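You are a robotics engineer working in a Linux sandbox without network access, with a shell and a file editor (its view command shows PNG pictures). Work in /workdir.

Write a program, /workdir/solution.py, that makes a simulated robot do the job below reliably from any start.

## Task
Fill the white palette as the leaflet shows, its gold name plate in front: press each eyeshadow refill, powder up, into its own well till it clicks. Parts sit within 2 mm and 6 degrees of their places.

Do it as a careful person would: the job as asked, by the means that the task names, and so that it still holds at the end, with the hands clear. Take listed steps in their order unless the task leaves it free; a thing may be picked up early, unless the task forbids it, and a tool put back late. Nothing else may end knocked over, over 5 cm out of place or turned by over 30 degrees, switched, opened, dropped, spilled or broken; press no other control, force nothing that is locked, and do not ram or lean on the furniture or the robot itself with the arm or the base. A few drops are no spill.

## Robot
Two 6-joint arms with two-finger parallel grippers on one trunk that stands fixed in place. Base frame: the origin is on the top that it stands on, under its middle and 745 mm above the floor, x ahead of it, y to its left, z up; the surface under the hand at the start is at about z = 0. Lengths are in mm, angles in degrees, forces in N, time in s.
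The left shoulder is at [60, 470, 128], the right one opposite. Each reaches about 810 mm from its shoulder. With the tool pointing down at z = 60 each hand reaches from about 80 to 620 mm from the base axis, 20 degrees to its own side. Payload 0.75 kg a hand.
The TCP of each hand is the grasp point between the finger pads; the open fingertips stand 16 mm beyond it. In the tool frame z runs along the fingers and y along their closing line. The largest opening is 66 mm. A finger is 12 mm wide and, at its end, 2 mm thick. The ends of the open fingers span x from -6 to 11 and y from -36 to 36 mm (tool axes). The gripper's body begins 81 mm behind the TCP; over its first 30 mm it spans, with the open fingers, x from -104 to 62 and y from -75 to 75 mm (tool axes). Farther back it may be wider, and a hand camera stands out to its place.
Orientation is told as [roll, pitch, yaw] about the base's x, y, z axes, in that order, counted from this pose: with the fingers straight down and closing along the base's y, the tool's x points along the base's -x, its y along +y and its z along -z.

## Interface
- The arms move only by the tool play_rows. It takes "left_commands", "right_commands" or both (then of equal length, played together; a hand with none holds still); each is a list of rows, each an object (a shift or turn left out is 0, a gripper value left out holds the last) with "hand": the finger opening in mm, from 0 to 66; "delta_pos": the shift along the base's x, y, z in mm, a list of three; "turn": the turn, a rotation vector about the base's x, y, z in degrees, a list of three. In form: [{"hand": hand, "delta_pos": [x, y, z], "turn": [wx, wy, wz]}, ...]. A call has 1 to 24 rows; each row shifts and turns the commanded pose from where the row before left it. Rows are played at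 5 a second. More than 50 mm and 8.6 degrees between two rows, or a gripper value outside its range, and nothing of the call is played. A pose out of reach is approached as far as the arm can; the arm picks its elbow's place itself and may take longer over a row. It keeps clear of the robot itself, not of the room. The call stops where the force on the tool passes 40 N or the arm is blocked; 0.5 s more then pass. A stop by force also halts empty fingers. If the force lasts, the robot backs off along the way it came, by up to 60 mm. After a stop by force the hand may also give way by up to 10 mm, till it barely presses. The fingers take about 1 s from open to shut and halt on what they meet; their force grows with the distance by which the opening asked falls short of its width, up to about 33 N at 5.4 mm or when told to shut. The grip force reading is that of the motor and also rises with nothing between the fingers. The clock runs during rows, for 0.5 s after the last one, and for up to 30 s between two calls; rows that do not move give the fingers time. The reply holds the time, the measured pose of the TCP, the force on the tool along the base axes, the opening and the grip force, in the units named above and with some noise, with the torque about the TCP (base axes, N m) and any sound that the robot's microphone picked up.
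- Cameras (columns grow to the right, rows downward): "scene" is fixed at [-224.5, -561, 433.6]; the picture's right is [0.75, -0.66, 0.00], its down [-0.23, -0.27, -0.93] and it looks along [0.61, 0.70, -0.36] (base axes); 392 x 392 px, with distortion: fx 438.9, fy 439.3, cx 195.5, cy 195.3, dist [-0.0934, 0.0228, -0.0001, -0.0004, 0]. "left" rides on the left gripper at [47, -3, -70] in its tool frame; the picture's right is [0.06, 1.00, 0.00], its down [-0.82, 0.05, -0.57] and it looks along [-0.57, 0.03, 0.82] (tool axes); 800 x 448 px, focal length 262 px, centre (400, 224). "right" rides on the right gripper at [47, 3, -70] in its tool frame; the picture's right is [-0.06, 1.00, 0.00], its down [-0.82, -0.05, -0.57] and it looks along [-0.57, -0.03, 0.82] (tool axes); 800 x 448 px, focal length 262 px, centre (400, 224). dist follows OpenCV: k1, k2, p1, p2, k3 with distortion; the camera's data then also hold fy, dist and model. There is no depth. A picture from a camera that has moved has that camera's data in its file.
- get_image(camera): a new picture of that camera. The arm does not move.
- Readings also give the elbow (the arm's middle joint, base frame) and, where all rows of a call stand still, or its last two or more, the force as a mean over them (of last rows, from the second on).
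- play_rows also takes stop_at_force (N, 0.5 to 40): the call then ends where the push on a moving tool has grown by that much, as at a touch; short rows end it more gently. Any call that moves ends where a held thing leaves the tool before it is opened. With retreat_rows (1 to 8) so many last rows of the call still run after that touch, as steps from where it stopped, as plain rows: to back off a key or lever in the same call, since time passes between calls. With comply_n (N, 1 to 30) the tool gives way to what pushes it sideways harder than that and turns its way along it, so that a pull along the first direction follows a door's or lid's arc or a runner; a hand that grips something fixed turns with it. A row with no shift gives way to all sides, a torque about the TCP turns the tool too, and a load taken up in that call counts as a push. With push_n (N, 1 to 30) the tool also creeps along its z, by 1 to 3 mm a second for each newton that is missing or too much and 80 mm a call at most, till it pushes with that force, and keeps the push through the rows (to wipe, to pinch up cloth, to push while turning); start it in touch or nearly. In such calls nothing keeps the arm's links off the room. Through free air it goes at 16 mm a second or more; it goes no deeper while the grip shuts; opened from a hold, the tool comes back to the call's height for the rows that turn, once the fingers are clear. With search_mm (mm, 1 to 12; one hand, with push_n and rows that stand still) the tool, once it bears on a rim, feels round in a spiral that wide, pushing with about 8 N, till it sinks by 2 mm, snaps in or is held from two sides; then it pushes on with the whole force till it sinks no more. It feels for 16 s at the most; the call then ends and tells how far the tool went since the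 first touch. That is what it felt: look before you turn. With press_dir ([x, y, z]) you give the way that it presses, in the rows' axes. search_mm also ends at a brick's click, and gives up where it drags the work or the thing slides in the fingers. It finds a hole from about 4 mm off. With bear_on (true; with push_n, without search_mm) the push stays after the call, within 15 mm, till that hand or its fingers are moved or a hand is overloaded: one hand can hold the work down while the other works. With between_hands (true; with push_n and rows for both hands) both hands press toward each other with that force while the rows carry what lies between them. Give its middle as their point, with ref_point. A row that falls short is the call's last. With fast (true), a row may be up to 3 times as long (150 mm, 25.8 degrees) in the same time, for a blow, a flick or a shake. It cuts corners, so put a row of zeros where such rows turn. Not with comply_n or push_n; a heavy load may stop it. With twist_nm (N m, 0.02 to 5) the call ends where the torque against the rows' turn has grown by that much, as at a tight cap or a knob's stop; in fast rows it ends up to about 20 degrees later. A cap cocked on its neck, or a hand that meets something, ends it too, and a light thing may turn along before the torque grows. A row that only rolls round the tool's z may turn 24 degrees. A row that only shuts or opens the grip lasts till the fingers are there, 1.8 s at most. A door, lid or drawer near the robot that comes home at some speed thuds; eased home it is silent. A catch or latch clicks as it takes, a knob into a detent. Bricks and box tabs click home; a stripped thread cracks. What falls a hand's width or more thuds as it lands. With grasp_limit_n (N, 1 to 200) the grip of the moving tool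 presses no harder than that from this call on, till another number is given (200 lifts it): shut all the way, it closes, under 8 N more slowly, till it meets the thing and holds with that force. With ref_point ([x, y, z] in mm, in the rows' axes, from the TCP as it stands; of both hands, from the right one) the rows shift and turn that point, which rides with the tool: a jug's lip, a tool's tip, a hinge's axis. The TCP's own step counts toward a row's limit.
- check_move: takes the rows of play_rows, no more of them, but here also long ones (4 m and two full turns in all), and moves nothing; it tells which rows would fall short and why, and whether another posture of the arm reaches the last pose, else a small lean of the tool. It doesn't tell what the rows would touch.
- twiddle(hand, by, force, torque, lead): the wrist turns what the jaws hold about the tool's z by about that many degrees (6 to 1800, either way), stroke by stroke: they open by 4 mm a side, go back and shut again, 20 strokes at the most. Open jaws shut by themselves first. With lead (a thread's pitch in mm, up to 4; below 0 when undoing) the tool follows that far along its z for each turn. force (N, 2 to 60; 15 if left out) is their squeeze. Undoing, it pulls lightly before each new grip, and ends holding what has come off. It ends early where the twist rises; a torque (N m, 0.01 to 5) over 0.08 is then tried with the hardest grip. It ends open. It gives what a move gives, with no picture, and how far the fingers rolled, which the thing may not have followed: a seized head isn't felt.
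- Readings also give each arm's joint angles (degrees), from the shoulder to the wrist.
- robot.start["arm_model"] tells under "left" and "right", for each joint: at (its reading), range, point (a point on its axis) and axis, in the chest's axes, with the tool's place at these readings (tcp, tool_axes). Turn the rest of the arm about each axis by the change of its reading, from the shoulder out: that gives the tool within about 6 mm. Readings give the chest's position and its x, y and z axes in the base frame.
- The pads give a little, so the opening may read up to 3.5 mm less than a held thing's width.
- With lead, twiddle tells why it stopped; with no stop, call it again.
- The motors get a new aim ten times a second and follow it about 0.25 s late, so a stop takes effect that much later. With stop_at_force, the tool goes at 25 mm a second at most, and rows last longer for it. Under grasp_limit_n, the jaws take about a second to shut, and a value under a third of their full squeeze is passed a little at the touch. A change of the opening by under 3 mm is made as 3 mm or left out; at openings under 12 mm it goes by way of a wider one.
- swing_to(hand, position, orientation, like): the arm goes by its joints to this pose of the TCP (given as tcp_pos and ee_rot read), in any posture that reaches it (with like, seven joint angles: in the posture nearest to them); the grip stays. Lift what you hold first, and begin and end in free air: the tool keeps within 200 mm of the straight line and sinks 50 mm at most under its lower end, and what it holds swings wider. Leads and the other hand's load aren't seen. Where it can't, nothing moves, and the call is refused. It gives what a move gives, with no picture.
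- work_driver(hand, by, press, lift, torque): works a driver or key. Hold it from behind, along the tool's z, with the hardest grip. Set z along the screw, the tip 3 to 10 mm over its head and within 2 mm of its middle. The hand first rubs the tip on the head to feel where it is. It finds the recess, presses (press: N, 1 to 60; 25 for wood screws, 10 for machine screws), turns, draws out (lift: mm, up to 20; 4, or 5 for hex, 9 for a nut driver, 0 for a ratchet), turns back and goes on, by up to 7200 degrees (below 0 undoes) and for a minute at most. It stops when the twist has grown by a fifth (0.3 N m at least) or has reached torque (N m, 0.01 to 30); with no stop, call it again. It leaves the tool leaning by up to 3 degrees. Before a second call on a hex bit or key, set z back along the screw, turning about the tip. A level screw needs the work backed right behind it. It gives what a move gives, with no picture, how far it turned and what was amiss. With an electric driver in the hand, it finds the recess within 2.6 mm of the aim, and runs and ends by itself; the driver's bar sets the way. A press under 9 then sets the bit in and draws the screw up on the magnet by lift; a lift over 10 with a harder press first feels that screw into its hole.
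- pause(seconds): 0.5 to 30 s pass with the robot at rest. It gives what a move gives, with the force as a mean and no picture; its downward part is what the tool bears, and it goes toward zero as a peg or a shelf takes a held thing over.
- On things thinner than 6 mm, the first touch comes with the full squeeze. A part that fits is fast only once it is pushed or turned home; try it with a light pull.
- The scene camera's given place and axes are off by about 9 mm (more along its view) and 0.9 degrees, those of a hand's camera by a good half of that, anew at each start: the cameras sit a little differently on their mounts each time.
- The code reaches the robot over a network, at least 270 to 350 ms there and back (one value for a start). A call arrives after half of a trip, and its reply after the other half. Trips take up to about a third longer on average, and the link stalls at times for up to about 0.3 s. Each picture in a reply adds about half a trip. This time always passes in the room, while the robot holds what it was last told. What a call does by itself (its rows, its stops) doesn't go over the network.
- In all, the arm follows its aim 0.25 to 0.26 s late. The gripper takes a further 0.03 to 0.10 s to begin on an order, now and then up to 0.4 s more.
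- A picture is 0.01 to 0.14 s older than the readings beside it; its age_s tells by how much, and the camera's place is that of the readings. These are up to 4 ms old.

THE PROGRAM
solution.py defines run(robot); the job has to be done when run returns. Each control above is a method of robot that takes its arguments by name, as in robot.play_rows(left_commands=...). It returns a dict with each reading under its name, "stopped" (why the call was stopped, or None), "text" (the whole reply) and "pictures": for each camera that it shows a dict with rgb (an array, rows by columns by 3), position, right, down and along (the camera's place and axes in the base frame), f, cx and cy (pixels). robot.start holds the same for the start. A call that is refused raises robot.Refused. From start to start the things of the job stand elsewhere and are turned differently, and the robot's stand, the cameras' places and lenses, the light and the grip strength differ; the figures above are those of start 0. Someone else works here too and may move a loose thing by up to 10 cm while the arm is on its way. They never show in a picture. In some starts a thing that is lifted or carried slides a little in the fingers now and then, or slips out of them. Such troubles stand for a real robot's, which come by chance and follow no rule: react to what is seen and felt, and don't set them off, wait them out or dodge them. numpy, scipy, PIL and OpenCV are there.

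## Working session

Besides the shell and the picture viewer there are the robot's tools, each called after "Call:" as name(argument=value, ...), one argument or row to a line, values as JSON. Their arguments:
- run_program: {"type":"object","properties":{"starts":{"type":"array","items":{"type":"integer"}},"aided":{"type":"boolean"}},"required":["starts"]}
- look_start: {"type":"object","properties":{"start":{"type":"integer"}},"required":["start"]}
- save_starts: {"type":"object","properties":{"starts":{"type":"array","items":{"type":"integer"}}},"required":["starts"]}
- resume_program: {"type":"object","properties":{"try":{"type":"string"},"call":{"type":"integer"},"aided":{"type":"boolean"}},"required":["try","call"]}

Start 0 reads:
t: 0.0
left_tcp_pos: [306.5, 178.2, 284.0]
left_ee_rot: [0.5, 0.4, 0.0]
left_wrist_force: [0.4, -0.3, 0.4]
left_torque: [0.01, 0.01, 0.01]
left_opening: 66.0
left_gripper_force: 0.0
left_joint angles: [49.8, 6.1, 0.0, 71.7, 0.0, 102.9, 49.7]
left_elbow: [118.9, 399.9, 420.0]
right_tcp_pos: [271.2, -103.4, 275.6]
right_ee_rot: [-0.7, 0.4, 0.1]
right_wrist_force: [0.8, 0.6, -0.6]
right_torque: [0.05, -0.04, 0.0]
right_opening: 66.0
right_gripper_force: 0.1
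right_joint angles: [60.0, 14.9, 0.0, 61.0, 0.1, 104.8, 59.9]
right_elbow: [127.1, -353.0, 403.0]
chest position: [0.2, -0.0, 128.0]
chest axes: [[1.0, 0.0, 0.0], [0.0, 1.0, 0.0], [0.0, 0.0, 1.0]]
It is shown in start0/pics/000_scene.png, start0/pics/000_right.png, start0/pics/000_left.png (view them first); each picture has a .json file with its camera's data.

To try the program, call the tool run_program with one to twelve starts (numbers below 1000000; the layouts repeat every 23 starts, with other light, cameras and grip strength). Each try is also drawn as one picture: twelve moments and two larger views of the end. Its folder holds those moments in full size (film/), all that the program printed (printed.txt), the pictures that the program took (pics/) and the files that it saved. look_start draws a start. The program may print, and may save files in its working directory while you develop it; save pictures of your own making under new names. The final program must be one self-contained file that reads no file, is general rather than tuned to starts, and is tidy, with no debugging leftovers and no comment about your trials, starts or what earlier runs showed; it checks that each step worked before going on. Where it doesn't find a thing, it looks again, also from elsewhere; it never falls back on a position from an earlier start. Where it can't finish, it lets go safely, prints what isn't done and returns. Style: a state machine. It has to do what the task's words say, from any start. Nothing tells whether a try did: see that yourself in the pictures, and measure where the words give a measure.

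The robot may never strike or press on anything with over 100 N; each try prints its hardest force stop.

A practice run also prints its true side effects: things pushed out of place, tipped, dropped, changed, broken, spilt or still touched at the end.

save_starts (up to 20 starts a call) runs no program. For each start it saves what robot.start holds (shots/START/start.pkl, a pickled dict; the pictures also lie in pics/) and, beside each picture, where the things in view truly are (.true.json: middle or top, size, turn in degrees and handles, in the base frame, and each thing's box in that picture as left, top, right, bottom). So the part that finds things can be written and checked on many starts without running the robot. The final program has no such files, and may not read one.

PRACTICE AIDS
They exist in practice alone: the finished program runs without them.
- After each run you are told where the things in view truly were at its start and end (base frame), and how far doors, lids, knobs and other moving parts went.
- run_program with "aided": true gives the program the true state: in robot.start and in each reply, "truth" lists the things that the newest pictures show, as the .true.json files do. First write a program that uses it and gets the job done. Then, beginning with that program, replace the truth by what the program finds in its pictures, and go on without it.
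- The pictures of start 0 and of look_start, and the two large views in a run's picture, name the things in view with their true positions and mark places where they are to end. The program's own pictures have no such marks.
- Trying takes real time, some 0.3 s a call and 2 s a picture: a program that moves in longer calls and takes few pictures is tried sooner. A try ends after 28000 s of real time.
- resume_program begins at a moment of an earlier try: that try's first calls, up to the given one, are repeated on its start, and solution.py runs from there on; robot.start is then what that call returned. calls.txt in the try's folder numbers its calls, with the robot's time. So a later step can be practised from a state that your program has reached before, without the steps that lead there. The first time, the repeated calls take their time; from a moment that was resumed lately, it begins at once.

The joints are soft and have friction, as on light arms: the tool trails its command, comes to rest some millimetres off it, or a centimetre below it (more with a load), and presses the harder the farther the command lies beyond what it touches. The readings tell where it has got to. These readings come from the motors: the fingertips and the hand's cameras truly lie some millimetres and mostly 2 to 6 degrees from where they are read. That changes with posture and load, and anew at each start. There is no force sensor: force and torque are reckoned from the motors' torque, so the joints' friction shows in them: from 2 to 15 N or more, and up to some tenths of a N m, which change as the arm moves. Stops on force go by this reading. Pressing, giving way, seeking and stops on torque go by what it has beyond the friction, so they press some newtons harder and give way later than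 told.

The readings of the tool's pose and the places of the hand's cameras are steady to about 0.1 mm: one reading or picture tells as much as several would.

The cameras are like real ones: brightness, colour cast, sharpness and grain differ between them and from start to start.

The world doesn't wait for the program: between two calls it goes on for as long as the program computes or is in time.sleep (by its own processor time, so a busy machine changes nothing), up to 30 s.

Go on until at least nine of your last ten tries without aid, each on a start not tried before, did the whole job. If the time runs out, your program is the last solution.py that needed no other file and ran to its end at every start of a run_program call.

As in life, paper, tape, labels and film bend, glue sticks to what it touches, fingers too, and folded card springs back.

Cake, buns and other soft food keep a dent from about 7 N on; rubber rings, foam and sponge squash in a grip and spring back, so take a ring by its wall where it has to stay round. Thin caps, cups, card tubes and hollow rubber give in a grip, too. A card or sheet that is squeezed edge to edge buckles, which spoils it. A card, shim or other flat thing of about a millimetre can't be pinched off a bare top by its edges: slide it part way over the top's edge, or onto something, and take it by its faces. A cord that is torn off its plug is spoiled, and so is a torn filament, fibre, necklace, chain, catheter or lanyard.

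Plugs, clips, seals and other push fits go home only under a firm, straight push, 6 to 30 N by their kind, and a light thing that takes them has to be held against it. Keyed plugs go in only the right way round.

```bash
cd /workdir; ls -laR . | head -50; cat start0/pics/*.json; python3 -c "import cv2, scipy, numpy; print(cv2.__version__, scipy.__version__, numpy.__version__)"; nproc; free -g
```

```text
.:
total 16
drwxr-xr-x  4 agent agent 4096 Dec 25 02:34 .
drwxr-xr-x 22 root  root  4096 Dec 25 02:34 ..
drwxr-xr-x  2 agent agent 4096 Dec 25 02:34 pics
drwxr-xr-x  3 agent agent 4096 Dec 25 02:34 start0

./pics:
total 8
drwxr-xr-x 2 agent agent 4096 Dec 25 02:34 .
drwxr-xr-x 4 agent agent 4096 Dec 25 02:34 ..

./start0:
total 12
drwxr-xr-x 3 agent agent 4096 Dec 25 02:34 .
drwxr-xr-x 4 agent agent 4096 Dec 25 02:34 ..
drwxr-xr-x 2 agent agent 4096 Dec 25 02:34 pics

./start0/pics:
total 1140
drwxr-xr-x 2 agent agent   4096 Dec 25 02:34 .
drwxr-xr-x 3 agent agent   4096 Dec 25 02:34 ..
-rw-r--r-- 1 agent agent    194 Jan  1  1970 000_left.json
-rw-r--r-- 1 agent agent 414655 Jan  1  1970 000_left.png
-rw-r--r-- 1 agent agent    195 Jan  1  1970 000_right.json
-rw-r--r-- 1 agent agent 483139 Jan  1  1970 000_right.png
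-rw-r--r-- 1 agent agent    275 Jan  1  1970 000_scene.json
-rw-r--r-- 1 agent agent 242713 Jan  1  1970 000_scene.png
{"position": [260.7, 174.8, 353.7], "right": [-0.0588, 0.9982, 0.0075], "down": [0.8209, 0.0441, 0.5694], "along": [0.568, 0.0396, -0.8221], "f": 261.8, "cx": 400.0, "cy": 224.0, "age_s": 0.043}{"position": [224.7, -99.5, 345.9], "right": [0.0584, 0.9982, -0.0133], "down": [0.821, -0.0404, 0.5695], "along": [0.568, -0.0442, -0.8219], "f": 261.8, "cx": 400.0, "cy": 224.0, "age_s": 0.036}{"position": [-224.5, -561.0, 433.6], "right": [0.7534, -0.6575, 0.0], "down": [-0.2347, -0.269, -0.9341], "along": [0.6142, 0.7038, -0.357], "f": 438.9, "cx": 195.5, "cy": 195.3, "fy": 439.3, "dist": [-0.0934, 0.0228, -0.0001, -0.0004, 0], "model": "radial", "age_s": 0.036}4.12.0 1.16.1 2.3.5
2
               total        used        free      shared  buff/cache   available
Mem:               3           0           3           0           0           3
Swap:              0           0           0
```

View /workdir/start0/pics/000_scene.png

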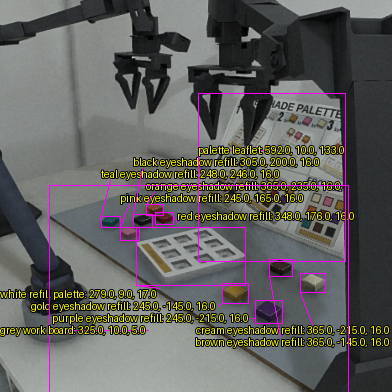

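View /workdir/start0/pics/000_right.png

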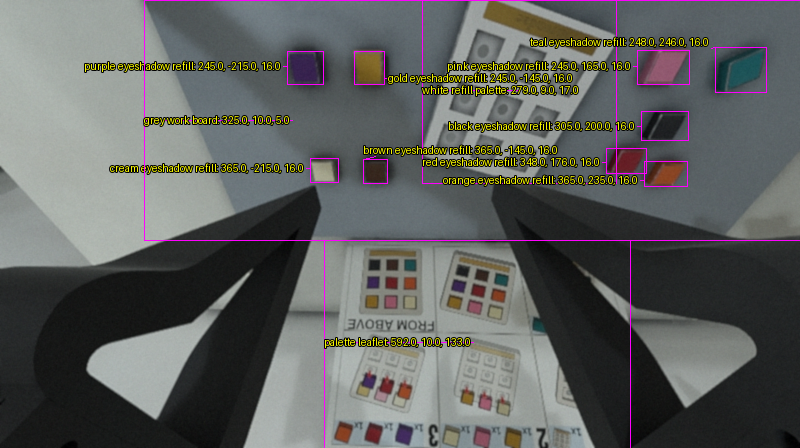

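View /workdir/start0/pics/000_left.png

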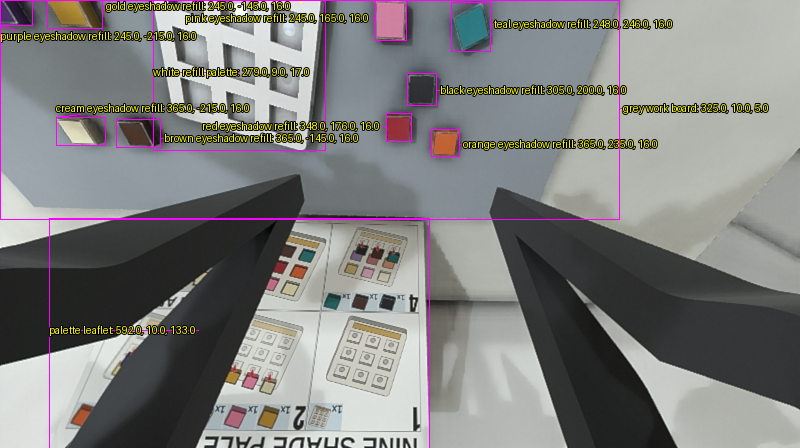

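Call:
save_starts(
  starts=[0,1,2,3,4,5,6,7,8,9,10,11,12,13,14,15,16,17,18,19],
)

```text
shots/0: start.pkl, pics/000_scene.true.json, pics/000_right.true.json, pics/000_left.true.json
shots/1: start.pkl, pics/000_scene.true.json, pics/000_right.true.json, pics/000_left.true.json
shots/2: start.pkl, pics/000_scene.true.json, pics/000_right.true.json, pics/000_left.true.json
shots/3: start.pkl, pics/000_scene.true.json, pics/000_right.true.json, pics/000_left.true.json
shots/4: start.pkl, pics/000_scene.true.json, pics/000_right.true.json, pics/000_left.true.json
shots/5: start.pkl, pics/000_scene.true.json, pics/000_right.true.json, pics/000_left.true.json
shots/6: start.pkl, pics/000_scene.true.json, pics/000_right.true.json, pics/000_left.true.json
shots/7: start.pkl, pics/000_scene.true.json, pics/000_right.true.json, pics/000_left.true.json
shots/8: start.pkl, pics/000_scene.true.json, pics/000_right.true.json, pics/000_left.true.json
shots/9: start.pkl, pics/000_scene.true.json, pics/000_right.true.json, pics/000_left.true.json
shots/10: start.pkl, pics/000_scene.true.json, pics/000_right.true.json, pics/000_left.true.json
shots/11: start.pkl, pics/000_scene.true.json, pics/000_right.true.json, pics/000_left.true.json
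shots/12: start.pkl, pics/000_scene.true.json, pics/000_right.true.json, pics/000_left.true.json
shots/13: start.pkl, pics/000_scene.true.json, pics/000_right.true.json, pics/000_left.true.json
shots/14: start.pkl, pics/000_scene.true.json, pics/000_right.true.json, pics/000_left.true.json
shots/15: start.pkl, pics/000_scene.true.json, pics/000_right.true.json, pics/000_left.true.json
shots/16: start.pkl, pics/000_scene.true.json, pics/000_right.true.json, pics/000_left.true.json
shots/17: start.pkl, pics/000_scene.true.json, pics/000_right.true.json, pics/000_left.true.json
shots/18: start.pkl, pics/000_scene.true.json, pics/000_right.true.json, pics/000_left.true.json
shots/19: start.pkl, pics/000_scene.true.json, pics/000_right.true.json, pics/000_left.true.json
```

Call:
save_starts(
  starts=[20,21,22,23,24,25],
)

```text
shots/20: start.pkl, pics/000_scene.true.json, pics/000_right.true.json, pics/000_left.true.json
shots/21: start.pkl, pics/000_scene.true.json, pics/000_right.true.json, pics/000_left.true.json
shots/22: start.pkl, pics/000_scene.true.json, pics/000_right.true.json, pics/000_left.true.json
shots/23: start.pkl, pics/000_scene.true.json, pics/000_right.true.json, pics/000_left.true.json
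shots/24: start.pkl, pics/000_scene.true.json, pics/000_right.true.json, pics/000_left.true.json
shots/25: start.pkl, pics/000_scene.true.json, pics/000_right.true.json, pics/000_left.true.json
```

```bash
cd /workdir; ls -R shots/0; cat shots/0/pics/000_scene.true.json; echo; python3 -c "
import pickle, numpy as np
s=pickle.load(open('shots/0/start.pkl','rb'))
for k,v in s.items():
    if k=='pictures':
        for c,p in v.items():
            print(c,{a:(b.shape if hasattr(b,'shape') else b) for a,b in p.items()})
    else: print(k,':',v)
"
```

```text
shots/0:
pics
start.pkl

shots/0/pics:
000_left.json
000_left.png
000_left.true.json
000_right.json
000_right.png
000_right.true.json
000_scene.json
000_scene.png
000_scene.true.json
{"time_s": 0.0, "things": [{"name": "white refill palette", "centre": [279.0, 9.0, 17.0], "size": [150.0, 166.0, 16.0], "yaw": -105.0, "tilt": 0, "foot_top_z": [9.0, 25.0], "box": [136, 227, 245, 285]}, {"name": "cream eyeshadow refill", "centre": [365.0, -215.0, 16.0], "size": [30.0, 30.0, 13.0], "yaw": -90.0, "tilt": 0, "foot_top_z": [9.0, 22.0], "box": [300, 273, 325, 292]}, {"name": "pink eyeshadow refill", "centre": [245.0, 165.0, 16.0], "size": [30.0, 30.0, 13.0], "yaw": -90.0, "tilt": 0, "foot_top_z": [9.0, 22.0], "box": [120, 227, 139, 240]}, {"name": "gold eyeshadow refill", "centre": [245.0, -145.0, 16.0], "size": [30.0, 30.0, 13.0], "yaw": -90.0, "tilt": 0, "foot_top_z": [9.0, 22.0], "box": [222, 283, 248, 303]}, {"name": "orange eyeshadow refill", "centre": [365.0, 235.0, 16.0], "size": [30.0, 30.0, 13.0], "yaw": -90.0, "tilt": 0, "foot_top_z": [9.0, 22.0], "box": [146, 204, 163, 215]}, {"name": "red eyeshadow refill", "centre": [348.0, 176.0, 16.0], "size": [30.0, 30.0, 13.0], "yaw": -179.0, "tilt": 0, "foot_top_z": [9.0, 22.0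], "box": [155, 212, 173, 224]}, {"name": "purple eyeshadow refill", "centre": [245.0, -215.0, 16.0], "size": [30.0, 30.0, 13.0], "yaw": -90.0, "tilt": 0, "foot_top_z": [9.0, 22.0], "box": [255, 300, 282, 323]}, {"name": "teal eyeshadow refill", "centre": [248.0, 246.0, 16.0], "size": [30.0, 30.0, 13.0], "yaw": 117.0, "tilt": 0, "foot_top_z": [9.0, 22.0], "box": [101, 216, 120, 227]}, {"name": "brown eyeshadow refill", "centre": [365.0, -145.0, 16.0], "size": [30.0, 30.0, 13.0], "yaw": -90.0, "tilt": 0, "foot_top_z": [9.0, 22.0], "box": [269, 259, 292, 276]}, {"name": "black eyeshadow refill", "centre": [305.0, 200.0, 16.0], "size": [30.0, 30.0, 13.0], "yaw": -90.0, "tilt": 0, "foot_top_z": [9.0, 22.0], "box": [133, 214, 152, 227]}, {"name": "grey work board", "centre": [325.0, 10.0, 5.0], "size": [760.0, 320.0, 9.0], "yaw": -90.0, "tilt": 0, "foot_top_z": [0.0, 9.0], "box": [49, 185, 348, 393]}, {"name": "palette leaflet", "centre": [592.0, 10.0, 133.0], "size": [420.0, 193.0, 265.0], "yaw": -90.0, "tilt": 0, "foot_top_z": [0.0, 265.0], "box": [198, 93, 345, 261]}]}
stopped : None
text : t: 0.0
left_tcp_pos: [306.5, 178.2, 284.0]
left_ee_rot: [0.5, 0.4, 0.0]
left_wrist_force: [0.4, -0.3, 0.4]
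left_torque: [0.01, 0.01, 0.01]
left_opening: 66.0
left_gripper_force: 0.0
left_joint angles: [49.8, 6.1, 0.0, 71.7, 0.0, 102.9, 49.7]
left_elbow: [118.9, 399.9, 420.0]
right_tcp_pos: [271.2, -103.4, 275.6]
right_ee_rot: [-0.7, 0.4, 0.1]
right_wrist_force: [0.8, 0.6, -0.6]
right_torque: [0.05, -0.04, 0.0]
right_opening: 66.0
right_gripper_force: 0.1
right_joint angles: [60.0, 14.9, 0.0, 61.0, 0.1, 104.8, 59.9]
right_elbow: [127.1, -353.0, 403.0]
chest position: [0.2, -0.0, 128.0]
chest axes: [[1.0, 0.0, 0.0], [0.0, 1.0, 0.0], [0.0, 0.0, 1.0]]
t : 0.0
left_tcp_pos : [306.5, 178.2, 284.0]
left_ee_rot : [0.5, 0.4, 0.0]
left_wrist_force : [0.4, -0.3, 0.4]
left_torque : [0.01, 0.01, 0.01]
left_opening : 66.0
left_gripper_force : 0.0
left_joint angles : [49.8, 6.1, 0.0, 71.7, 0.0, 102.9, 49.7]
left_elbow : [118.9, 399.9, 420.0]
right_tcp_pos : [271.2, -103.4, 275.6]
right_ee_rot : [-0.7, 0.4, 0.1]
right_wrist_force : [0.8, 0.6, -0.6]
right_torque : [0.05, -0.04, 0.0]
right_opening : 66.0
right_gripper_force : 0.1
right_joint angles : [60.0, 14.9, 0.0, 61.0, 0.1, 104.8, 59.9]
right_elbow : [127.1, -353.0, 403.0]
chest position : [0.2, -0.0, 128.0]
chest axes : [[1.0, 0.0, 0.0], [0.0, 1.0, 0.0], [0.0, 0.0, 1.0]]
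scene {'position': (3,), 'right': (3,), 'down': (3,), 'along': (3,), 'f': 438.9, 'cx': 195.5, 'cy': 195.3, 'fy': 439.3, 'dist': (5,), 'model': 'radial', 'age_s': 0.036, 'rgb': (392, 392, 3)}
right {'position': (3,), 'right': (3,), 'down': (3,), 'along': (3,), 'f': 261.8, 'cx': 400.0, 'cy': 224.0, 'age_s': 0.036, 'rgb': (448, 800, 3)}
left {'position': (3,), 'right': (3,), 'down': (3,), 'along': (3,), 'f': 261.8, 'cx': 400.0, 'cy': 224.0, 'age_s': 0.043, 'rgb': (448, 800, 3)}
arm_model : {'left': {'at': [49.79, 6.09, 0.0, 71.68, 0.05, 102.91, 49.71], 'range': [[-175.0, 175.0], [-104.0, 70.0], [0.0, 0.0], [2.0, 178.0], [-175.0, 175.0], [-105.0, 126.0], [-175.0, 175.0]], 'point': [[60.0, 470.0, -48.0], [60.0, 470.0, 0.0], [60.0, 470.0, 0.0], [118.8, 400.5, 292.0], [244.9, 251.2, 334.4], [308.0, 176.6, 355.6], [307.2, 177.5, 250.9]], 'axis': [[0.0, 0.0, -1.0], [0.7637, 0.6455, 0.0], [0.0, 0.0, 0.0], [0.7637, 0.6455, 0.0], [-0.6309, 0.7464, -0.2119], [0.7638, 0.6454, -0.0008], [0.0082, -0.0085, 0.9999]], 'slides': [False, False, False, False, False, False, False], 'tcp': [306.5, 178.3, 155.9], 'tool_axes': [[-1.0, 0.0008, 0.0074], [0.0008, 1.0, 0.0085], [-0.0074, 0.0085, -0.9999]]}, 'right': {'at': [60.02, 14.94, 0.0, 61.03, 0.1, 104.84, 59.9], 'range': [[-175.0, 175.0], [-104.0, 70.0], [0.0, 0.0], [2.0, 178.0], [-175.0, 175.0], [-105.0, 126.0], [-175.0, 175.0]], 'point': [[60.0, -470.0, -48.0], [60.0, -470.0, 0.0], [60.0, -470.0, 0.0], [127.4, -353.2, 274.5], [224.4, -185.1, 323.0], [272.8, -101.1, 347.3], [272.0, -102.3, 242.5]], 'axis': [[0.0, 0.0, 1.0], [-0.8662, 0.4997, 0.0], [0.0, 0.0, 0.0], [-0.8662, 0.4997, 0.0], [0.4848, 0.8403, 0.2424], [-0.8664, 0.4994, 0.0017], [-0.0085, -0.0115, -0.9999]], 'slides': [False, False, False, False, False, False, False], 'tcp': [271.2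, -103.4, 147.5], 'tool_axes': [[-1.0, -0.0016, 0.0078], [-0.0017, 0.9999, -0.0115], [-0.0077, -0.0115, -0.9999]]}}
```

```bash
cd /workdir; mkdir -p dev; python3 -c "
import json,pickle
for s in range(26):
    T={}
    for c in ['scene','left','right']:
        for t in json.load(open(f'shots/{s}/pics/000_{c}.true.json'))['things']: T[t['name']]=t
    st=pickle.load(open(f'shots/{s}/start.pkl','rb'))
    print('==',s, st['left_tcp_pos'],st['left_ee_rot'],st['right_tcp_pos'],st['right_ee_rot'],st['chest position'])
    for n,t in T.items():
        if 'eyeshadow refill' in n: continue
        print('   ',n,t['centre'],t['size'],t['yaw'],t['tilt'])
    print('    ', '; '.join(f\"{n.split()[0]} {int(t['centre'][0])},{int(t['centre'][1])},{int(t['centre'][2])} y{int(t['yaw'])} t{t['tilt']} s{int(t['size'][0])},{int(t['size'][2])}\" for n,t in T.items() if 'eyeshadow refill' in n))
"
```

```text
== 0 [306.5, 178.2, 284.0] [0.5, 0.4, 0.0] [271.2, -103.4, 275.6] [-0.7, 0.4, 0.1] [0.2, -0.0, 128.0]
    white refill palette [279.0, 9.0, 17.0] [150.0, 166.0, 16.0] -105.0 0
    grey work board [325.0, 10.0, 5.0] [760.0, 320.0, 9.0] -90.0 0
    palette leaflet [592.0, 10.0, 133.0] [420.0, 193.0, 265.0] -90.0 0
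     cream 365,-215,16 y-90 t0 s30,13; pink 245,165,16 y-90 t0 s30,13; gold 245,-145,16 y-90 t0 s30,13; orange 365,235,16 y-90 t0 s30,13; red 348,176,16 y-179 t0 s30,13; purple 245,-215,16 y-90 t0 s30,13; teal 248,246,16 y117 t0 s30,13; brown 365,-145,16 y-90 t0 s30,13; black 305,200,16 y-90 t0 s30,13
== 1 [307.7, 175.9, 289.0] [0.3, 0.3, 0.0] [282.5, -65.4, 266.9] [-0.6, 0.2, 0.0] [-0.1, 0.1, 128.1]
    white refill palette [278.0, 60.0, 17.0] [150.0, 166.0, 16.0] -60.0 0
    grey work board [325.0, 60.0, 5.0] [760.0, 320.0, 9.0] -90.0 0
    palette leaflet [597.0, 60.0, 133.0] [420.0, 193.0, 265.0] -90.0 0
     cream 365,-165,16 y-90 t0 s30,13; pink 245,215,16 y-90 t0 s30,13; gold 242,-107,16 y-159 t0 s30,13; orange 365,285,16 y-90 t0 s30,13; red 365,215,16 y-90 t0 s30,13; purple 245,-165,16 y-90 t0 s30,13; teal 239,303,16 y35 t0 s30,13; brown 365,-95,16 y-90 t0 s30,13; black 305,250,16 y-90 t0 s30,13
== 2 [284.4, 59.8, 270.7] [0.7, 0.3, 0.0] [309.3, -281.4, 321.6] [-0.3, 0.5, 0.1] [-0.0, 0.1, 128.0]
    white refill palette [297.0, -90.0, 17.0] [150.0, 166.0, 16.0] -90.0 0
    grey work board [325.0, -90.0, 5.0] [760.0, 320.0, 9.0] -90.0 0
    palette leaflet [592.0, -90.0, 133.0] [420.0, 193.0, 265.0] -90.0 0
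     cream 365,-315,16 y-90 t0 s30,13; pink 228,68,16 y82 t0 s30,13; gold 245,-245,16 y-90 t0 s30,13; orange 365,135,16 y-90 t0 s30,13; red 365,65,16 y-90 t0 s30,13; purple 245,-315,16 y-90 t0 s30,13; teal 245,135,16 y-90 t0 s30,13; brown 365,-245,16 y-90 t0 s30,13; black 305,100,16 y-90 t0 s30,13
== 3 [295.2, 196.8, 285.9] [0.5, 0.4, 0.0] [283.3, -64.2, 273.2] [-0.7, 0.4, 0.0] [-0.0, -0.1, 128.1]
    white refill palette [297.0, 60.0, 17.0] [150.0, 166.0, 16.0] -90.0 0
    grey work board [325.0, 60.0, 5.0] [760.0, 320.0, 9.0] -90.0 0
    palette leaflet [596.0, 51.0, 133.0] [420.0, 193.0, 265.0] -89.0 0
     cream 365,-165,16 y-90 t0 s30,13; pink 233,201,16 y-39 t0 s30,13; gold 245,-95,16 y-90 t0 s30,13; orange 365,285,16 y-90 t0 s30,13; red 351,197,16 y117 t0 s30,13; purple 245,-165,16 y-90 t0 s30,13; teal 226,277,16 y-93 t0 s30,13; brown 355,-114,16 y-79 t0 s30,13; black 305,250,16 y-90 t0 s30,13
== 4 [347.4, 70.4, 222.3] [0.7, 0.5, -0.1] [312.8, -166.0, 223.9] [-0.3, 0.4, 0.2] [-0.1, 0.0, 128.1]
    white refill palette [289.0, -16.0, 17.0] [150.0, 166.0, 16.0] 172.0 0
    grey work board [325.0, -40.0, 5.0] [760.0, 320.0, 9.0] -90.0 0
    palette leaflet [592.0, -40.0, 133.0] [420.0, 193.0, 265.0] -90.0 0
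     cream 365,-265,16 y-90 t0 s30,13; pink 245,115,16 y-90 t0 s30,13; gold 245,-195,16 y-90 t0 s30,13; orange 365,185,16 y-90 t0 s30,13; red 365,115,16 y-90 t0 s30,13; purple 245,-265,16 y-90 t0 s30,13; teal 251,199,16 y-55 t0 s30,13; brown 365,-195,16 y-90 t0 s30,13; black 305,150,16 y-90 t0 s30,13
== 5 [336.7, 112.0, 221.3] [0.7, 0.4, 0.0] [293.5, -199.1, 288.2] [-0.3, 0.4, 0.1] [-0.1, 0.1, 128.0]
    white refill palette [297.0, -40.0, 17.0] [150.0, 166.0, 16.0] -90.0 0
    grey work board [325.0, -40.0, 5.0] [760.0, 320.0, 9.0] -90.0 0
    palette leaflet [592.0, -40.0, 133.0] [420.0, 193.0, 265.0] -90.0 0
     cream 380,-259,16 y161 t0 s30,13; pink 245,115,16 y-90 t0 s30,13; gold 253,-191,16 y-60 t0 s30,13; orange 365,185,16 y-90 t0 s30,13; red 365,115,16 y-90 t0 s30,13; purple 245,-265,16 y-90 t0 s30,13; teal 245,185,16 y-90 t0 s30,13; brown 365,-195,16 y-90 t0 s30,13; black 305,150,16 y-90 t0 s30,13
== 6 [340.3, 100.7, 220.9] [0.7, 0.5, 0.0] [364.8, -204.5, 222.7] [-0.4, 0.5, 0.1] [0.0, 0.0, 127.9]
    white refill palette [297.0, -40.0, 17.0] [150.0, 166.0, 16.0] -90.0 0
    grey work board [325.0, -40.0, 5.0] [760.0, 320.0, 9.0] -90.0 0
    palette leaflet [600.0, -23.0, 133.0] [420.0, 193.0, 265.0] -90.0 0
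     cream 349,-249,16 y64 t0 s30,13; pink 245,115,16 y-90 t0 s30,13; gold 245,-195,16 y-90 t0 s30,13; orange 365,185,16 y-90 t0 s30,13; red 365,115,16 y-90 t0 s30,13; purple 245,-265,16 y-90 t0 s30,13; teal 251,167,16 y-75 t0 s30,13; brown 365,-195,16 y-90 t0 s30,13; black 305,150,16 y-90 t0 s30,13
== 7 [316.7, 159.7, 268.9] [0.6, 0.4, 0.0] [321.4, -148.8, 274.3] [-0.5, 0.3, 0.0] [0.1, -0.0, 128.0]
    white refill palette [297.0, 10.0, 17.0] [150.0, 166.0, 16.0] -90.0 0
    grey work board [325.0, 10.0, 5.0] [760.0, 320.0, 9.0] -90.0 0
    palette leaflet [592.0, 10.0, 133.0] [420.0, 193.0, 265.0] -90.0 0
     cream 365,-215,16 y-90 t0 s30,13; pink 245,165,16 y-90 t0 s30,13; gold 245,-145,16 y-90 t0 s30,13; orange 365,235,16 y-90 t0 s30,13; red 365,165,16 y-90 t0 s30,13; purple 245,-215,16 y-90 t0 s30,13; teal 259,217,16 y-81 t0 s30,13; brown 365,-145,16 y-90 t0 s30,13; black 305,200,16 y-90 t0 s30,13
== 8 [343.0, 285.5, 281.4] [0.3, 0.6, 0.0] [352.5, -38.4, 220.7] [-0.6, 0.4, 0.1] [0.0, -0.1, 128.0]
    white refill palette [297.0, 60.0, 17.0] [150.0, 166.0, 16.0] -90.0 0
    grey work board [325.0, 60.0, 5.0] [760.0, 320.0, 9.0] -90.0 0
    palette leaflet [592.0, 60.0, 133.0] [420.0, 193.0, 265.0] -90.0 0
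     cream 365,-165,16 y-90 t0 s30,13; pink 245,215,16 y-90 t0 s30,13; gold 245,-95,16 y-90 t0 s30,13; orange 365,285,16 y-90 t0 s30,13; red 365,215,16 y-90 t0 s30,13; purple 245,-165,16 y-90 t0 s30,13; teal 245,285,16 y-90 t0 s30,13; brown 368,-84,16 y178 t0 s30,13; black 305,250,16 y-90 t0 s30,13
== 9 [334.6, 118.1, 265.2] [0.6, 0.4, 0.1] [337.8, -107.7, 256.1] [-0.6, 0.4, 0.1] [0.1, -0.0, 128.0]
    white refill palette [297.0, 10.0, 17.0] [150.0, 166.0, 16.0] -90.0 0
    grey work board [325.0, 10.0, 5.0] [760.0, 320.0, 9.0] -90.0 0
    palette leaflet [594.0, 21.0, 133.0] [420.0, 193.0, 265.0] -90.0 0
     cream 365,-215,16 y-90 t0 s30,13; pink 245,165,16 y-90 t0 s30,13; gold 245,-145,16 y-90 t0 s30,13; orange 378,218,16 y-82 t0 s30,13; red 365,165,16 y-90 t0 s30,13; purple 245,-215,16 y-90 t0 s30,13; teal 245,235,16 y-90 t0 s30,13; brown 361,-163,16 y78 t0 s30,13; black 305,200,16 y-90 t0 s30,13
== 10 [295.7, 296.7, 331.4] [0.4, 0.4, 0.1] [289.7, -12.2, 221.8] [-0.7, 0.3, 0.1] [-0.1, -0.1, 128.0]
    white refill palette [296.0, 125.0, 17.0] [150.0, 166.0, 16.0] 76.0 0
    grey work board [325.0, 110.0, 5.0] [760.0, 320.0, 9.0] -90.0 0
    palette leaflet [592.0, 110.0, 133.0] [420.0, 193.0, 265.0] -90.0 0
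     cream 368,-95,16 y-149 t0 s30,13; pink 245,265,16 y-90 t0 s30,13; gold 245,-45,16 y-90 t0 s30,13; orange 365,335,16 y-90 t0 s30,13; red 353,264,16 y92 t0 s30,13; purple 245,-115,16 y-90 t0 s30,13; teal 245,335,16 y-90 t0 s30,13; brown 365,-45,16 y-90 t0 s30,13; black 305,300,16 y-90 t0 s30,13
== 11 [306.7, 178.0, 272.9] [0.6, 0.4, 0.0] [350.1, -54.5, 220.4] [-0.7, 0.5, 0.1] [0.0, -0.0, 127.9]
    white refill palette [297.0, 60.0, 17.0] [150.0, 166.0, 16.0] -90.0 0
    grey work board [325.0, 60.0, 5.0] [760.0, 320.0, 9.0] -90.0 0
    palette leaflet [592.0, 60.0, 133.0] [420.0, 193.0, 265.0] -90.0 0
     cream 365,-165,16 y-90 t0 s30,13; pink 245,215,16 y-90 t0 s30,13; gold 245,-95,16 y-90 t0 s30,13; orange 365,285,16 y-90 t0 s30,13; red 370,221,16 y-171 t0 s30,13; purple 245,-165,16 y-90 t0 s30,13; teal 245,285,16 y-90 t0 s30,13; brown 358,-113,16 y38 t0 s30,13; black 306,238,16 y139 t0 s30,13
== 12 [349.1, 62.7, 221.5] [0.7, 0.5, -0.1] [366.1, -202.3, 224.1] [-0.2, 0.4, 0.1] [0.1, -0.0, 127.9]
    white refill palette [277.0, -56.0, 17.0] [150.0, 166.0, 16.0] -2.0 0
    grey work board [325.0, -40.0, 5.0] [760.0, 320.0, 9.0] -90.0 0
    palette leaflet [592.0, -40.0, 133.0] [420.0, 193.0, 265.0] -90.0 0
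     cream 365,-265,16 y-90 t0 s30,13; pink 226,105,16 y-173 t0 s30,13; gold 245,-195,16 y-90 t0 s30,13; orange 365,185,16 y-90 t0 s30,13; red 365,115,16 y-90 t0 s30,13; purple 245,-265,16 y-90 t0 s30,13; teal 245,185,16 y-90 t0 s30,13; brown 346,-204,16 y-79 t0 s30,13; black 305,150,16 y-90 t0 s30,13
== 13 [289.7, 19.0, 220.4] [0.8, 0.4, -0.1] [339.2, -244.5, 223.1] [-0.3, 0.4, 0.0] [0.1, 0.0, 128.1]
    white refill palette [297.0, -90.0, 17.0] [150.0, 166.0, 16.0] -90.0 0
    grey work board [325.0, -90.0, 5.0] [760.0, 320.0, 9.0] -90.0 0
    palette leaflet [592.0, -90.0, 133.0] [420.0, 193.0, 265.0] -90.0 0
     cream 365,-315,16 y-90 t0 s30,13; pink 245,65,16 y-90 t0 s30,13; gold 237,-263,16 y15 t0 s30,13; orange 365,135,16 y-90 t0 s30,13; red 365,65,16 y-90 t0 s30,13; purple 245,-315,16 y-90 t0 s30,13; teal 246,147,16 y102 t0 s30,13; brown 375,-271,16 y82 t0 s30,13; black 305,100,16 y-90 t0 s30,13
== 14 [324.9, 264.5, 256.5] [0.4, 0.4, -0.1] [286.7, -43.7, 251.7] [-0.7, 0.4, 0.1] [-0.1, -0.0, 128.0]
    white refill palette [297.0, 60.0, 17.0] [150.0, 166.0, 16.0] -90.0 0
    grey work board [325.0, 60.0, 5.0] [760.0, 320.0, 9.0] -90.0 0
    palette leaflet [596.0, 74.0, 133.0] [420.0, 193.0, 265.0] -91.0 0
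     cream 365,-165,16 y-90 t0 s30,13; pink 253,231,16 y28 t0 s30,13; gold 245,-95,16 y-90 t0 s30,13; orange 365,285,16 y-90 t0 s30,13; red 378,224,16 y54 t0 s30,13; purple 259,-175,16 y-157 t0 s30,13; teal 245,285,16 y-90 t0 s30,13; brown 365,-95,16 y-90 t0 s30,13; black 305,250,16 y-90 t0 s30,13
== 15 [357.4, 217.8, 222.3] [0.5, 0.5, 0.0] [345.3, -76.8, 220.9] [-0.5, 0.6, 0.1] [-0.2, 0.1, 128.1]
    white refill palette [297.0, 60.0, 17.0] [150.0, 166.0, 16.0] -90.0 0
    grey work board [325.0, 60.0, 5.0] [760.0, 320.0, 9.0] -90.0 0
    palette leaflet [594.0, 29.0, 133.0] [420.0, 193.0, 265.0] -90.0 0
     cream 365,-165,16 y-90 t0 s30,13; pink 245,215,16 y-90 t0 s30,13; gold 245,-95,16 y-90 t0 s30,13; orange 365,285,16 y-90 t0 s30,13; red 351,197,16 y-150 t0 s30,13; purple 228,-154,16 y36 t0 s30,13; teal 245,285,16 y-90 t0 s30,13; brown 360,-105,16 y-49 t0 s30,13; black 305,250,16 y-90 t0 s30,13
== 16 [325.1, 264.4, 289.6] [0.4, 0.5, 0.0] [352.4, -34.7, 219.9] [-0.8, 0.6, 0.1] [-0.0, -0.1, 128.0]
    white refill palette [297.0, 110.0, 17.0] [150.0, 166.0, 16.0] -90.0 0
    grey work board [325.0, 110.0, 5.0] [760.0, 320.0, 9.0] -90.0 0
    palette leaflet [592.0, 110.0, 133.0] [420.0, 193.0, 265.0] -90.0 0
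     cream 365,-115,16 y-90 t0 s30,13; pink 245,265,16 y-90 t0 s30,13; gold 264,-38,16 y11 t0 s30,13; orange 382,319,16 y-91 t0 s30,13; red 367,250,16 y-131 t0 s30,13; purple 245,-115,16 y-90 t0 s30,13; teal 245,335,16 y-90 t0 s30,13; brown 365,-45,16 y-90 t0 s30,13; black 305,300,16 y-90 t0 s30,13
== 17 [320.5, 151.4, 223.0] [0.5, 0.3, -0.1] [316.8, -157.8, 270.3] [-0.6, 0.4, 0.0] [0.0, -0.1, 128.1]
    white refill palette [297.0, 10.0, 17.0] [150.0, 166.0, 16.0] -90.0 0
    grey work board [325.0, 10.0, 5.0] [760.0, 320.0, 9.0] -90.0 0
    palette leaflet [592.0, 10.0, 133.0] [420.0, 193.0, 265.0] -90.0 0
     cream 365,-215,16 y-90 t0 s30,13; pink 245,165,16 y-90 t0 s30,13; gold 257,-164,16 y41 t0 s30,13; orange 365,235,16 y-90 t0 s30,13; red 365,165,16 y-90 t0 s30,13; purple 245,-215,16 y-90 t0 s30,13; teal 252,251,16 y156 t0 s30,13; brown 351,-162,16 y97 t0 s30,13; black 305,200,16 y-90 t0 s30,13
== 18 [325.4, 140.7, 269.3] [0.6, 0.4, 0.0] [335.0, -115.1, 256.6] [-0.6, 0.4, 0.1] [0.1, -0.2, 128.1]
    white refill palette [277.0, 15.0, 17.0] [150.0, 166.0, 16.0] 71.0 0
    grey work board [325.0, 10.0, 5.0] [760.0, 320.0, 9.0] -90.0 0
    palette leaflet [592.0, 10.0, 133.0] [420.0, 193.0, 265.0] -90.0 0
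     cream 365,-215,16 y-90 t0 s30,13; pink 245,165,16 y-90 t0 s30,13; gold 245,-145,16 y-90 t0 s30,13; orange 365,235,16 y-90 t0 s30,13; red 365,165,16 y-90 t0 s30,13; purple 261,-225,16 y134 t0 s30,13; teal 255,229,16 y-30 t0 s30,13; brown 365,-145,16 y-90 t0 s30,13; black 305,200,16 y-90 t0 s30,13
== 19 [272.8, 226.7, 326.1] [0.4, 0.3, 0.0] [396.1, -469.9, 204.4] [0.0, 0.6, 0.2] [0.2, 0.2, 128.0]
    white refill palette [283.0, 134.0, 17.0] [150.0, 166.0, 16.0] 160.0 0
    grey work board [325.0, 110.0, 5.0] [760.0, 320.0, 9.0] -90.0 0
    palette leaflet [592.0, 110.0, 133.0] [420.0, 193.0, 265.0] -90.0 0
     cream 365,-115,16 y-90 t0 s30,13; pink 245,265,16 y-90 t0 s30,13; gold 237,-29,16 y122 t0 s30,13; orange 365,335,16 y-90 t0 s30,13; red 365,265,16 y-90 t0 s30,13; purple 253,-132,16 y-175 t0 s30,13; teal 256,348,16 y105 t0 s30,13; brown 365,-45,16 y-90 t0 s30,13; black 305,300,16 y-90 t0 s30,13
== 20 [311.0, 170.4, 260.6] [0.5, 0.4, 0.0] [324.1, -142.4, 221.5] [-0.6, 0.5, 0.1] [-0.1, 0.2, 127.9]
    white refill palette [297.0, 10.0, 17.0] [150.0, 166.0, 16.0] -90.0 0
    grey work board [325.0, 10.0, 5.0] [760.0, 320.0, 9.0] -90.0 0
    palette leaflet [597.0, 10.0, 133.0] [420.0, 193.0, 265.0] -90.0 0
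     cream 365,-215,16 y-90 t0 s30,13; pink 245,165,16 y-90 t0 s30,13; gold 245,-145,16 y-90 t0 s30,13; orange 365,235,16 y-90 t0 s30,13; red 365,165,16 y-90 t0 s30,13; purple 245,-215,16 y-90 t0 s30,13; teal 238,224,16 y-151 t0 s30,13; brown 365,-145,16 y-90 t0 s30,13; black 305,200,16 y-90 t0 s30,13
== 21 [349.4, 58.9, 220.6] [0.7, 0.5, -0.2] [360.5, -313.3, 223.6] [-0.2, 0.5, 0.1] [-0.0, 0.1, 128.2]
    white refill palette [297.0, -90.0, 17.0] [150.0, 166.0, 16.0] -90.0 0
    grey work board [325.0, -90.0, 5.0] [760.0, 320.0, 9.0] -90.0 0
    palette leaflet [595.0, -89.0, 133.0] [420.0, 193.0, 265.0] -90.0 0
     cream 365,-315,16 y-90 t0 s30,13; pink 245,65,16 y-90 t0 s30,13; gold 238,-229,16 y167 t0 s30,13; orange 365,135,16 y-90 t0 s30,13; red 365,65,16 y-90 t0 s30,13; purple 245,-315,16 y-90 t0 s30,13; teal 245,135,16 y-90 t0 s30,13; brown 381,-231,16 y-57 t0 s30,13; black 305,100,16 y-90 t0 s30,13
== 22 [365.9, 202.3, 222.7] [0.4, 0.5, 0.0] [351.3, -45.8, 220.4] [-0.7, 0.5, 0.1] [0.0, -0.1, 127.9]
    white refill palette [297.0, 60.0, 17.0] [150.0, 166.0, 16.0] -90.0 0
    grey work board [325.0, 60.0, 5.0] [760.0, 320.0, 9.0] -90.0 0
    palette leaflet [592.0, 60.0, 133.0] [420.0, 193.0, 265.0] -90.0 0
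     cream 365,-165,16 y-90 t0 s30,13; pink 245,215,16 y-90 t0 s30,13; gold 245,-95,16 y-90 t0 s30,13; orange 365,285,16 y-90 t0 s30,13; red 365,215,16 y-90 t0 s30,13; purple 245,-165,16 y-90 t0 s30,13; teal 245,285,16 y-90 t0 s30,13; brown 365,-95,16 y-90 t0 s30,13; black 305,250,16 y-90 t0 s30,13
== 23 [333.2, 119.7, 222.6] [0.6, 0.5, 0.0] [323.1, -144.7, 222.6] [-0.6, 0.5, 0.1] [-0.1, -0.2, 127.9]
    white refill palette [279.0, 9.0, 17.0] [150.0, 166.0, 16.0] -105.0 0
    grey work board [325.0, 10.0, 5.0] [760.0, 320.0, 9.0] -90.0 0
    palette leaflet [592.0, 10.0, 133.0] [420.0, 193.0, 265.0] -90.0 0
     cream 365,-215,16 y-90 t0 s30,13; pink 245,165,16 y-90 t0 s30,13; gold 245,-145,16 y-90 t0 s30,13; orange 365,235,16 y-90 t0 s30,13; red 348,176,16 y-179 t0 s30,13; purple 245,-215,16 y-90 t0 s30,13; teal 248,246,16 y117 t0 s30,13; brown 365,-145,16 y-90 t0 s30,13; black 305,200,16 y-90 t0 s30,13
== 24 [286.9, 207.8, 313.7] [0.4, 0.3, -0.1] [350.8, -48.3, 221.7] [-0.7, 0.5, 0.1] [-0.1, -0.2, 128.1]
    white refill palette [278.0, 60.0, 17.0] [150.0, 166.0, 16.0] -60.0 0
    grey work board [325.0, 60.0, 5.0] [760.0, 320.0, 9.0] -90.0 0
    palette leaflet [597.0, 60.0, 133.0] [420.0, 193.0, 265.0] -90.0 0
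     cream 365,-165,16 y-90 t0 s30,13; pink 245,215,16 y-90 t0 s30,13; gold 242,-107,16 y-159 t0 s30,13; orange 365,285,16 y-90 t0 s30,13; red 365,215,16 y-90 t0 s30,13; purple 245,-165,16 y-90 t0 s30,13; teal 239,303,16 y35 t0 s30,13; brown 365,-95,16 y-90 t0 s30,13; black 305,250,16 y-90 t0 s30,13
== 25 [289.7, 20.2, 220.7] [0.8, 0.4, 0.0] [328.8, -258.4, 247.0] [-0.3, 0.4, 0.1] [-0.1, 0.0, 128.1]
    white refill palette [297.0, -90.0, 17.0] [150.0, 166.0, 16.0] -90.0 0
    grey work board [325.0, -90.0, 5.0] [760.0, 320.0, 9.0] -90.0 0
    palette leaflet [592.0, -90.0, 133.0] [420.0, 193.0, 265.0] -90.0 0
     cream 365,-315,16 y-90 t0 s30,13; pink 228,68,16 y82 t0 s30,13; gold 245,-245,16 y-90 t0 s30,13; orange 365,135,16 y-90 t0 s30,13; red 365,65,16 y-90 t0 s30,13; purple 245,-315,16 y-90 t0 s30,13; teal 245,135,16 y-90 t0 s30,13; brown 365,-245,16 y-90 t0 s30,13; black 305,100,16 y-90 t0 s30,13
```

```bash
cd /workdir; python3 -c "
import cv2,numpy as np
for k in range(3):
    ims=[cv2.imread(f'shots/{s}/pics/000_scene.png') for s in range(k*9,min(k*9+9,26))]
    while len(ims)<9: ims.append(ims[0]*0)
    ims=[cv2.resize(i,(560,560),interpolation=cv2.INTER_CUBIC) for i in ims]
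    cv2.imwrite(f'dev/scenes{k}.png',np.vstack([np.hstack(ims[r*3:r*3+3]) for r in range(3)]))
"
```

```text
(no output)
```

View /workdir/dev/scenes0.png

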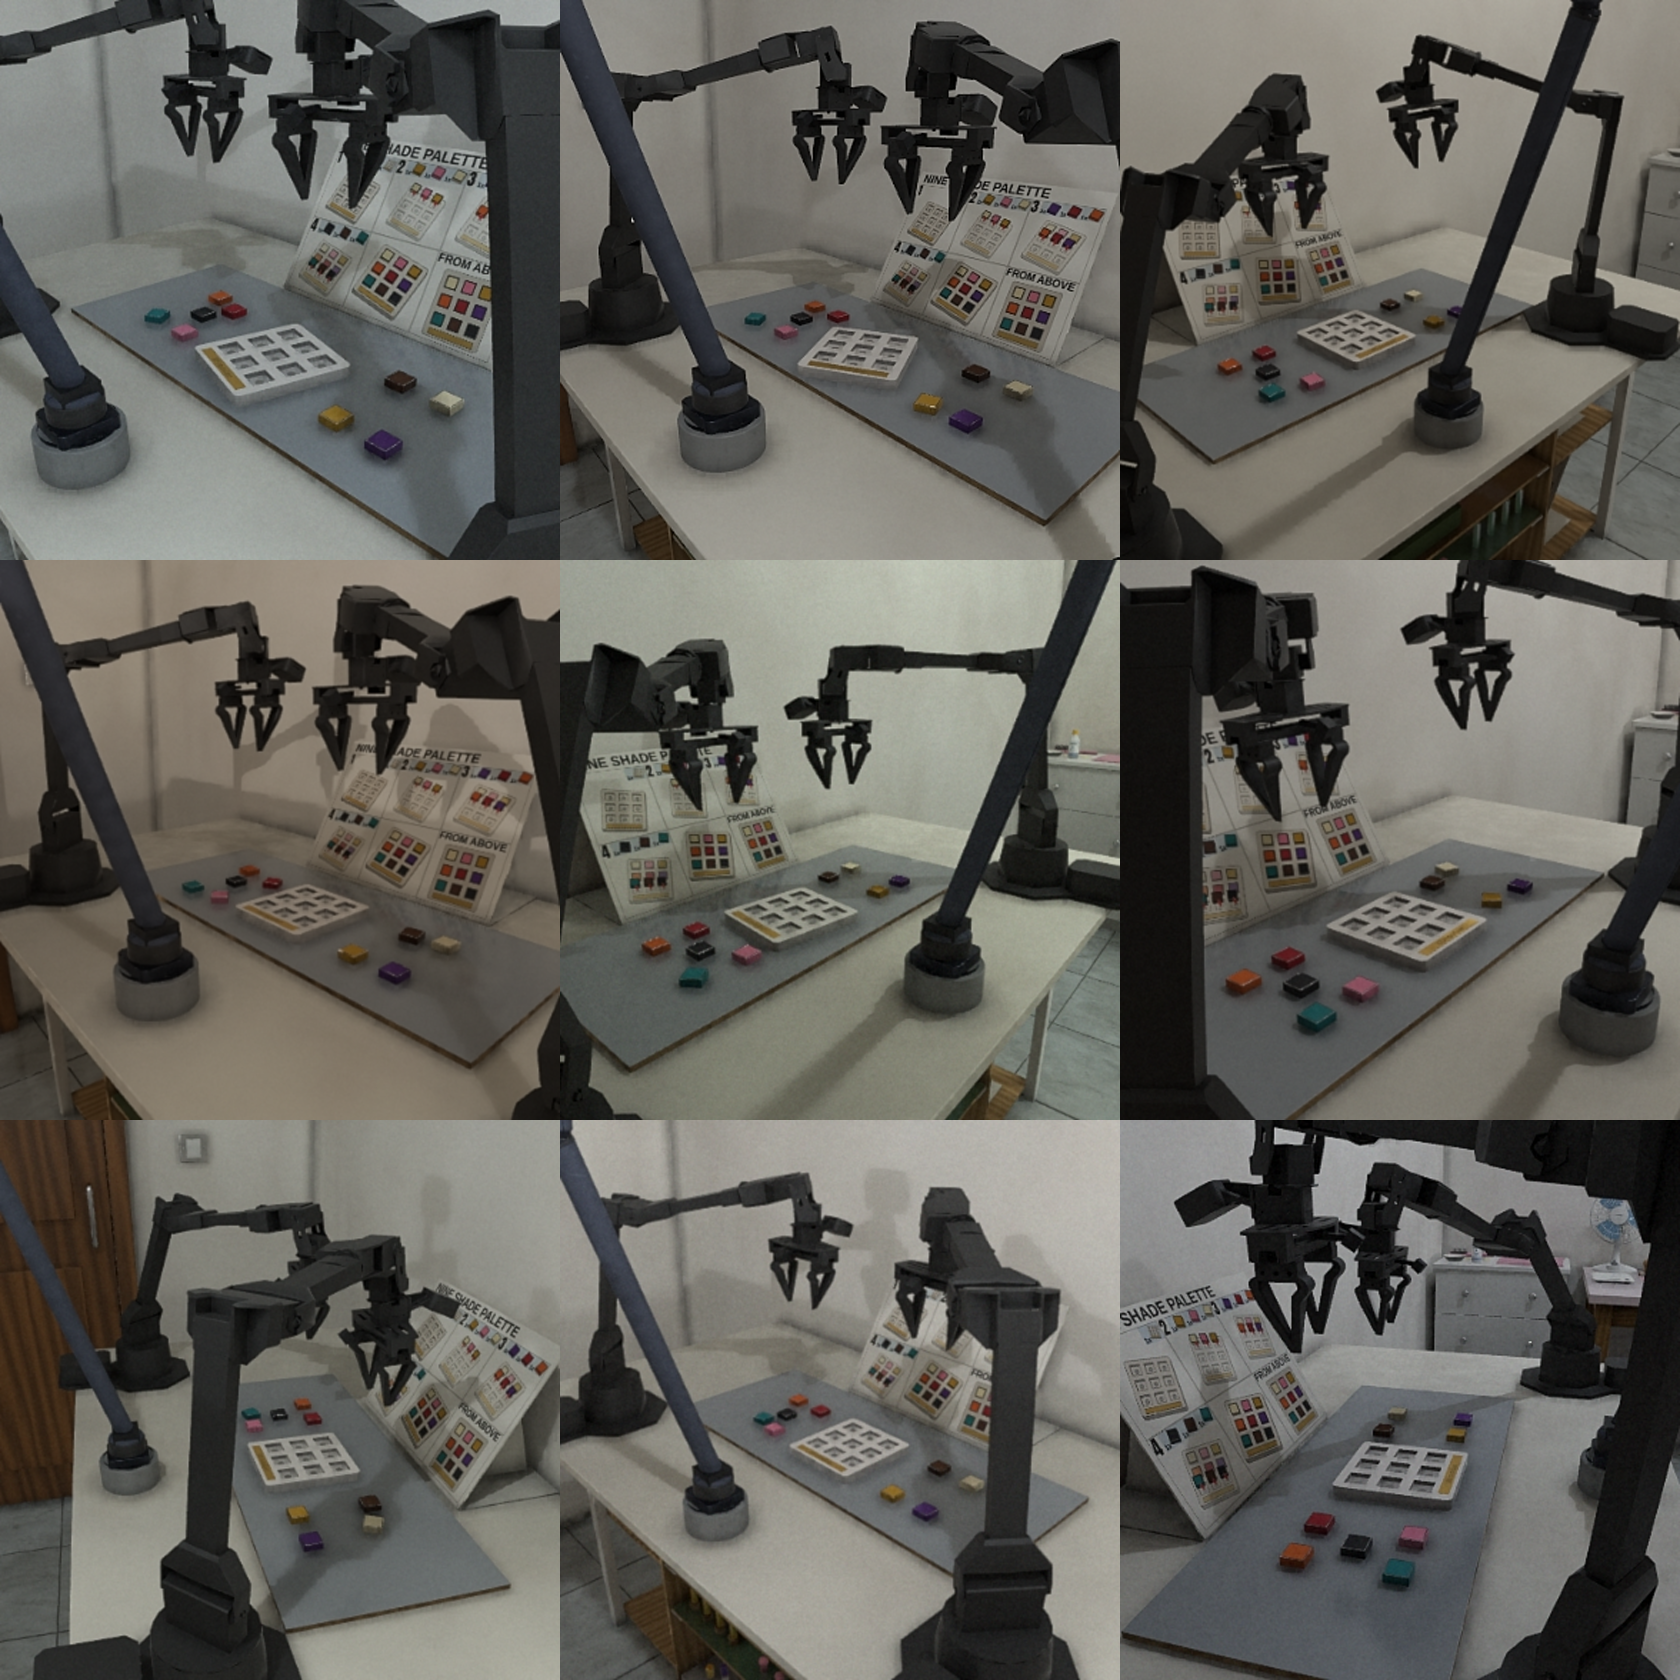

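Call:
look_start(
  start=4,
)

```text
t: 0.0
left_tcp_pos: [347.4, 70.4, 222.3]
left_ee_rot: [0.7, 0.5, -0.1]
left_wrist_force: [-0.9, 1.0, -0.5]
left_torque: [0.0, 0.0, -0.02]
left_opening: 66.0
left_gripper_force: 0.0
left_joint angles: [54.3, 30.1, 0.0, 47.5, 0.0, 103.2, 54.1]
left_elbow: [178.0, 306.1, 358.0]
right_tcp_pos: [312.8, -166.0, 223.9]
right_ee_rot: [-0.3, 0.4, 0.2]
right_wrist_force: [-0.2, -0.5, -0.9]
right_torque: [-0.04, 0.01, 0.03]
right_opening: 66.0
right_gripper_force: 0.1
right_joint angles: [50.2, 7.3, 0.0, 81.6, 0.1, 91.6, 50.0]
right_elbow: [121.9, -395.0, 418.0]
chest position: [-0.1, 0.0, 128.1]
chest axes: [[1.0, 0.0, 0.0], [0.0, 1.0, 0.0], [0.0, 0.0, 1.0]]
pictures: runs/003_start4/pics/000_scene.png, runs/003_start4/pics/000_right.png, runs/003_start4/pics/000_left.png
```

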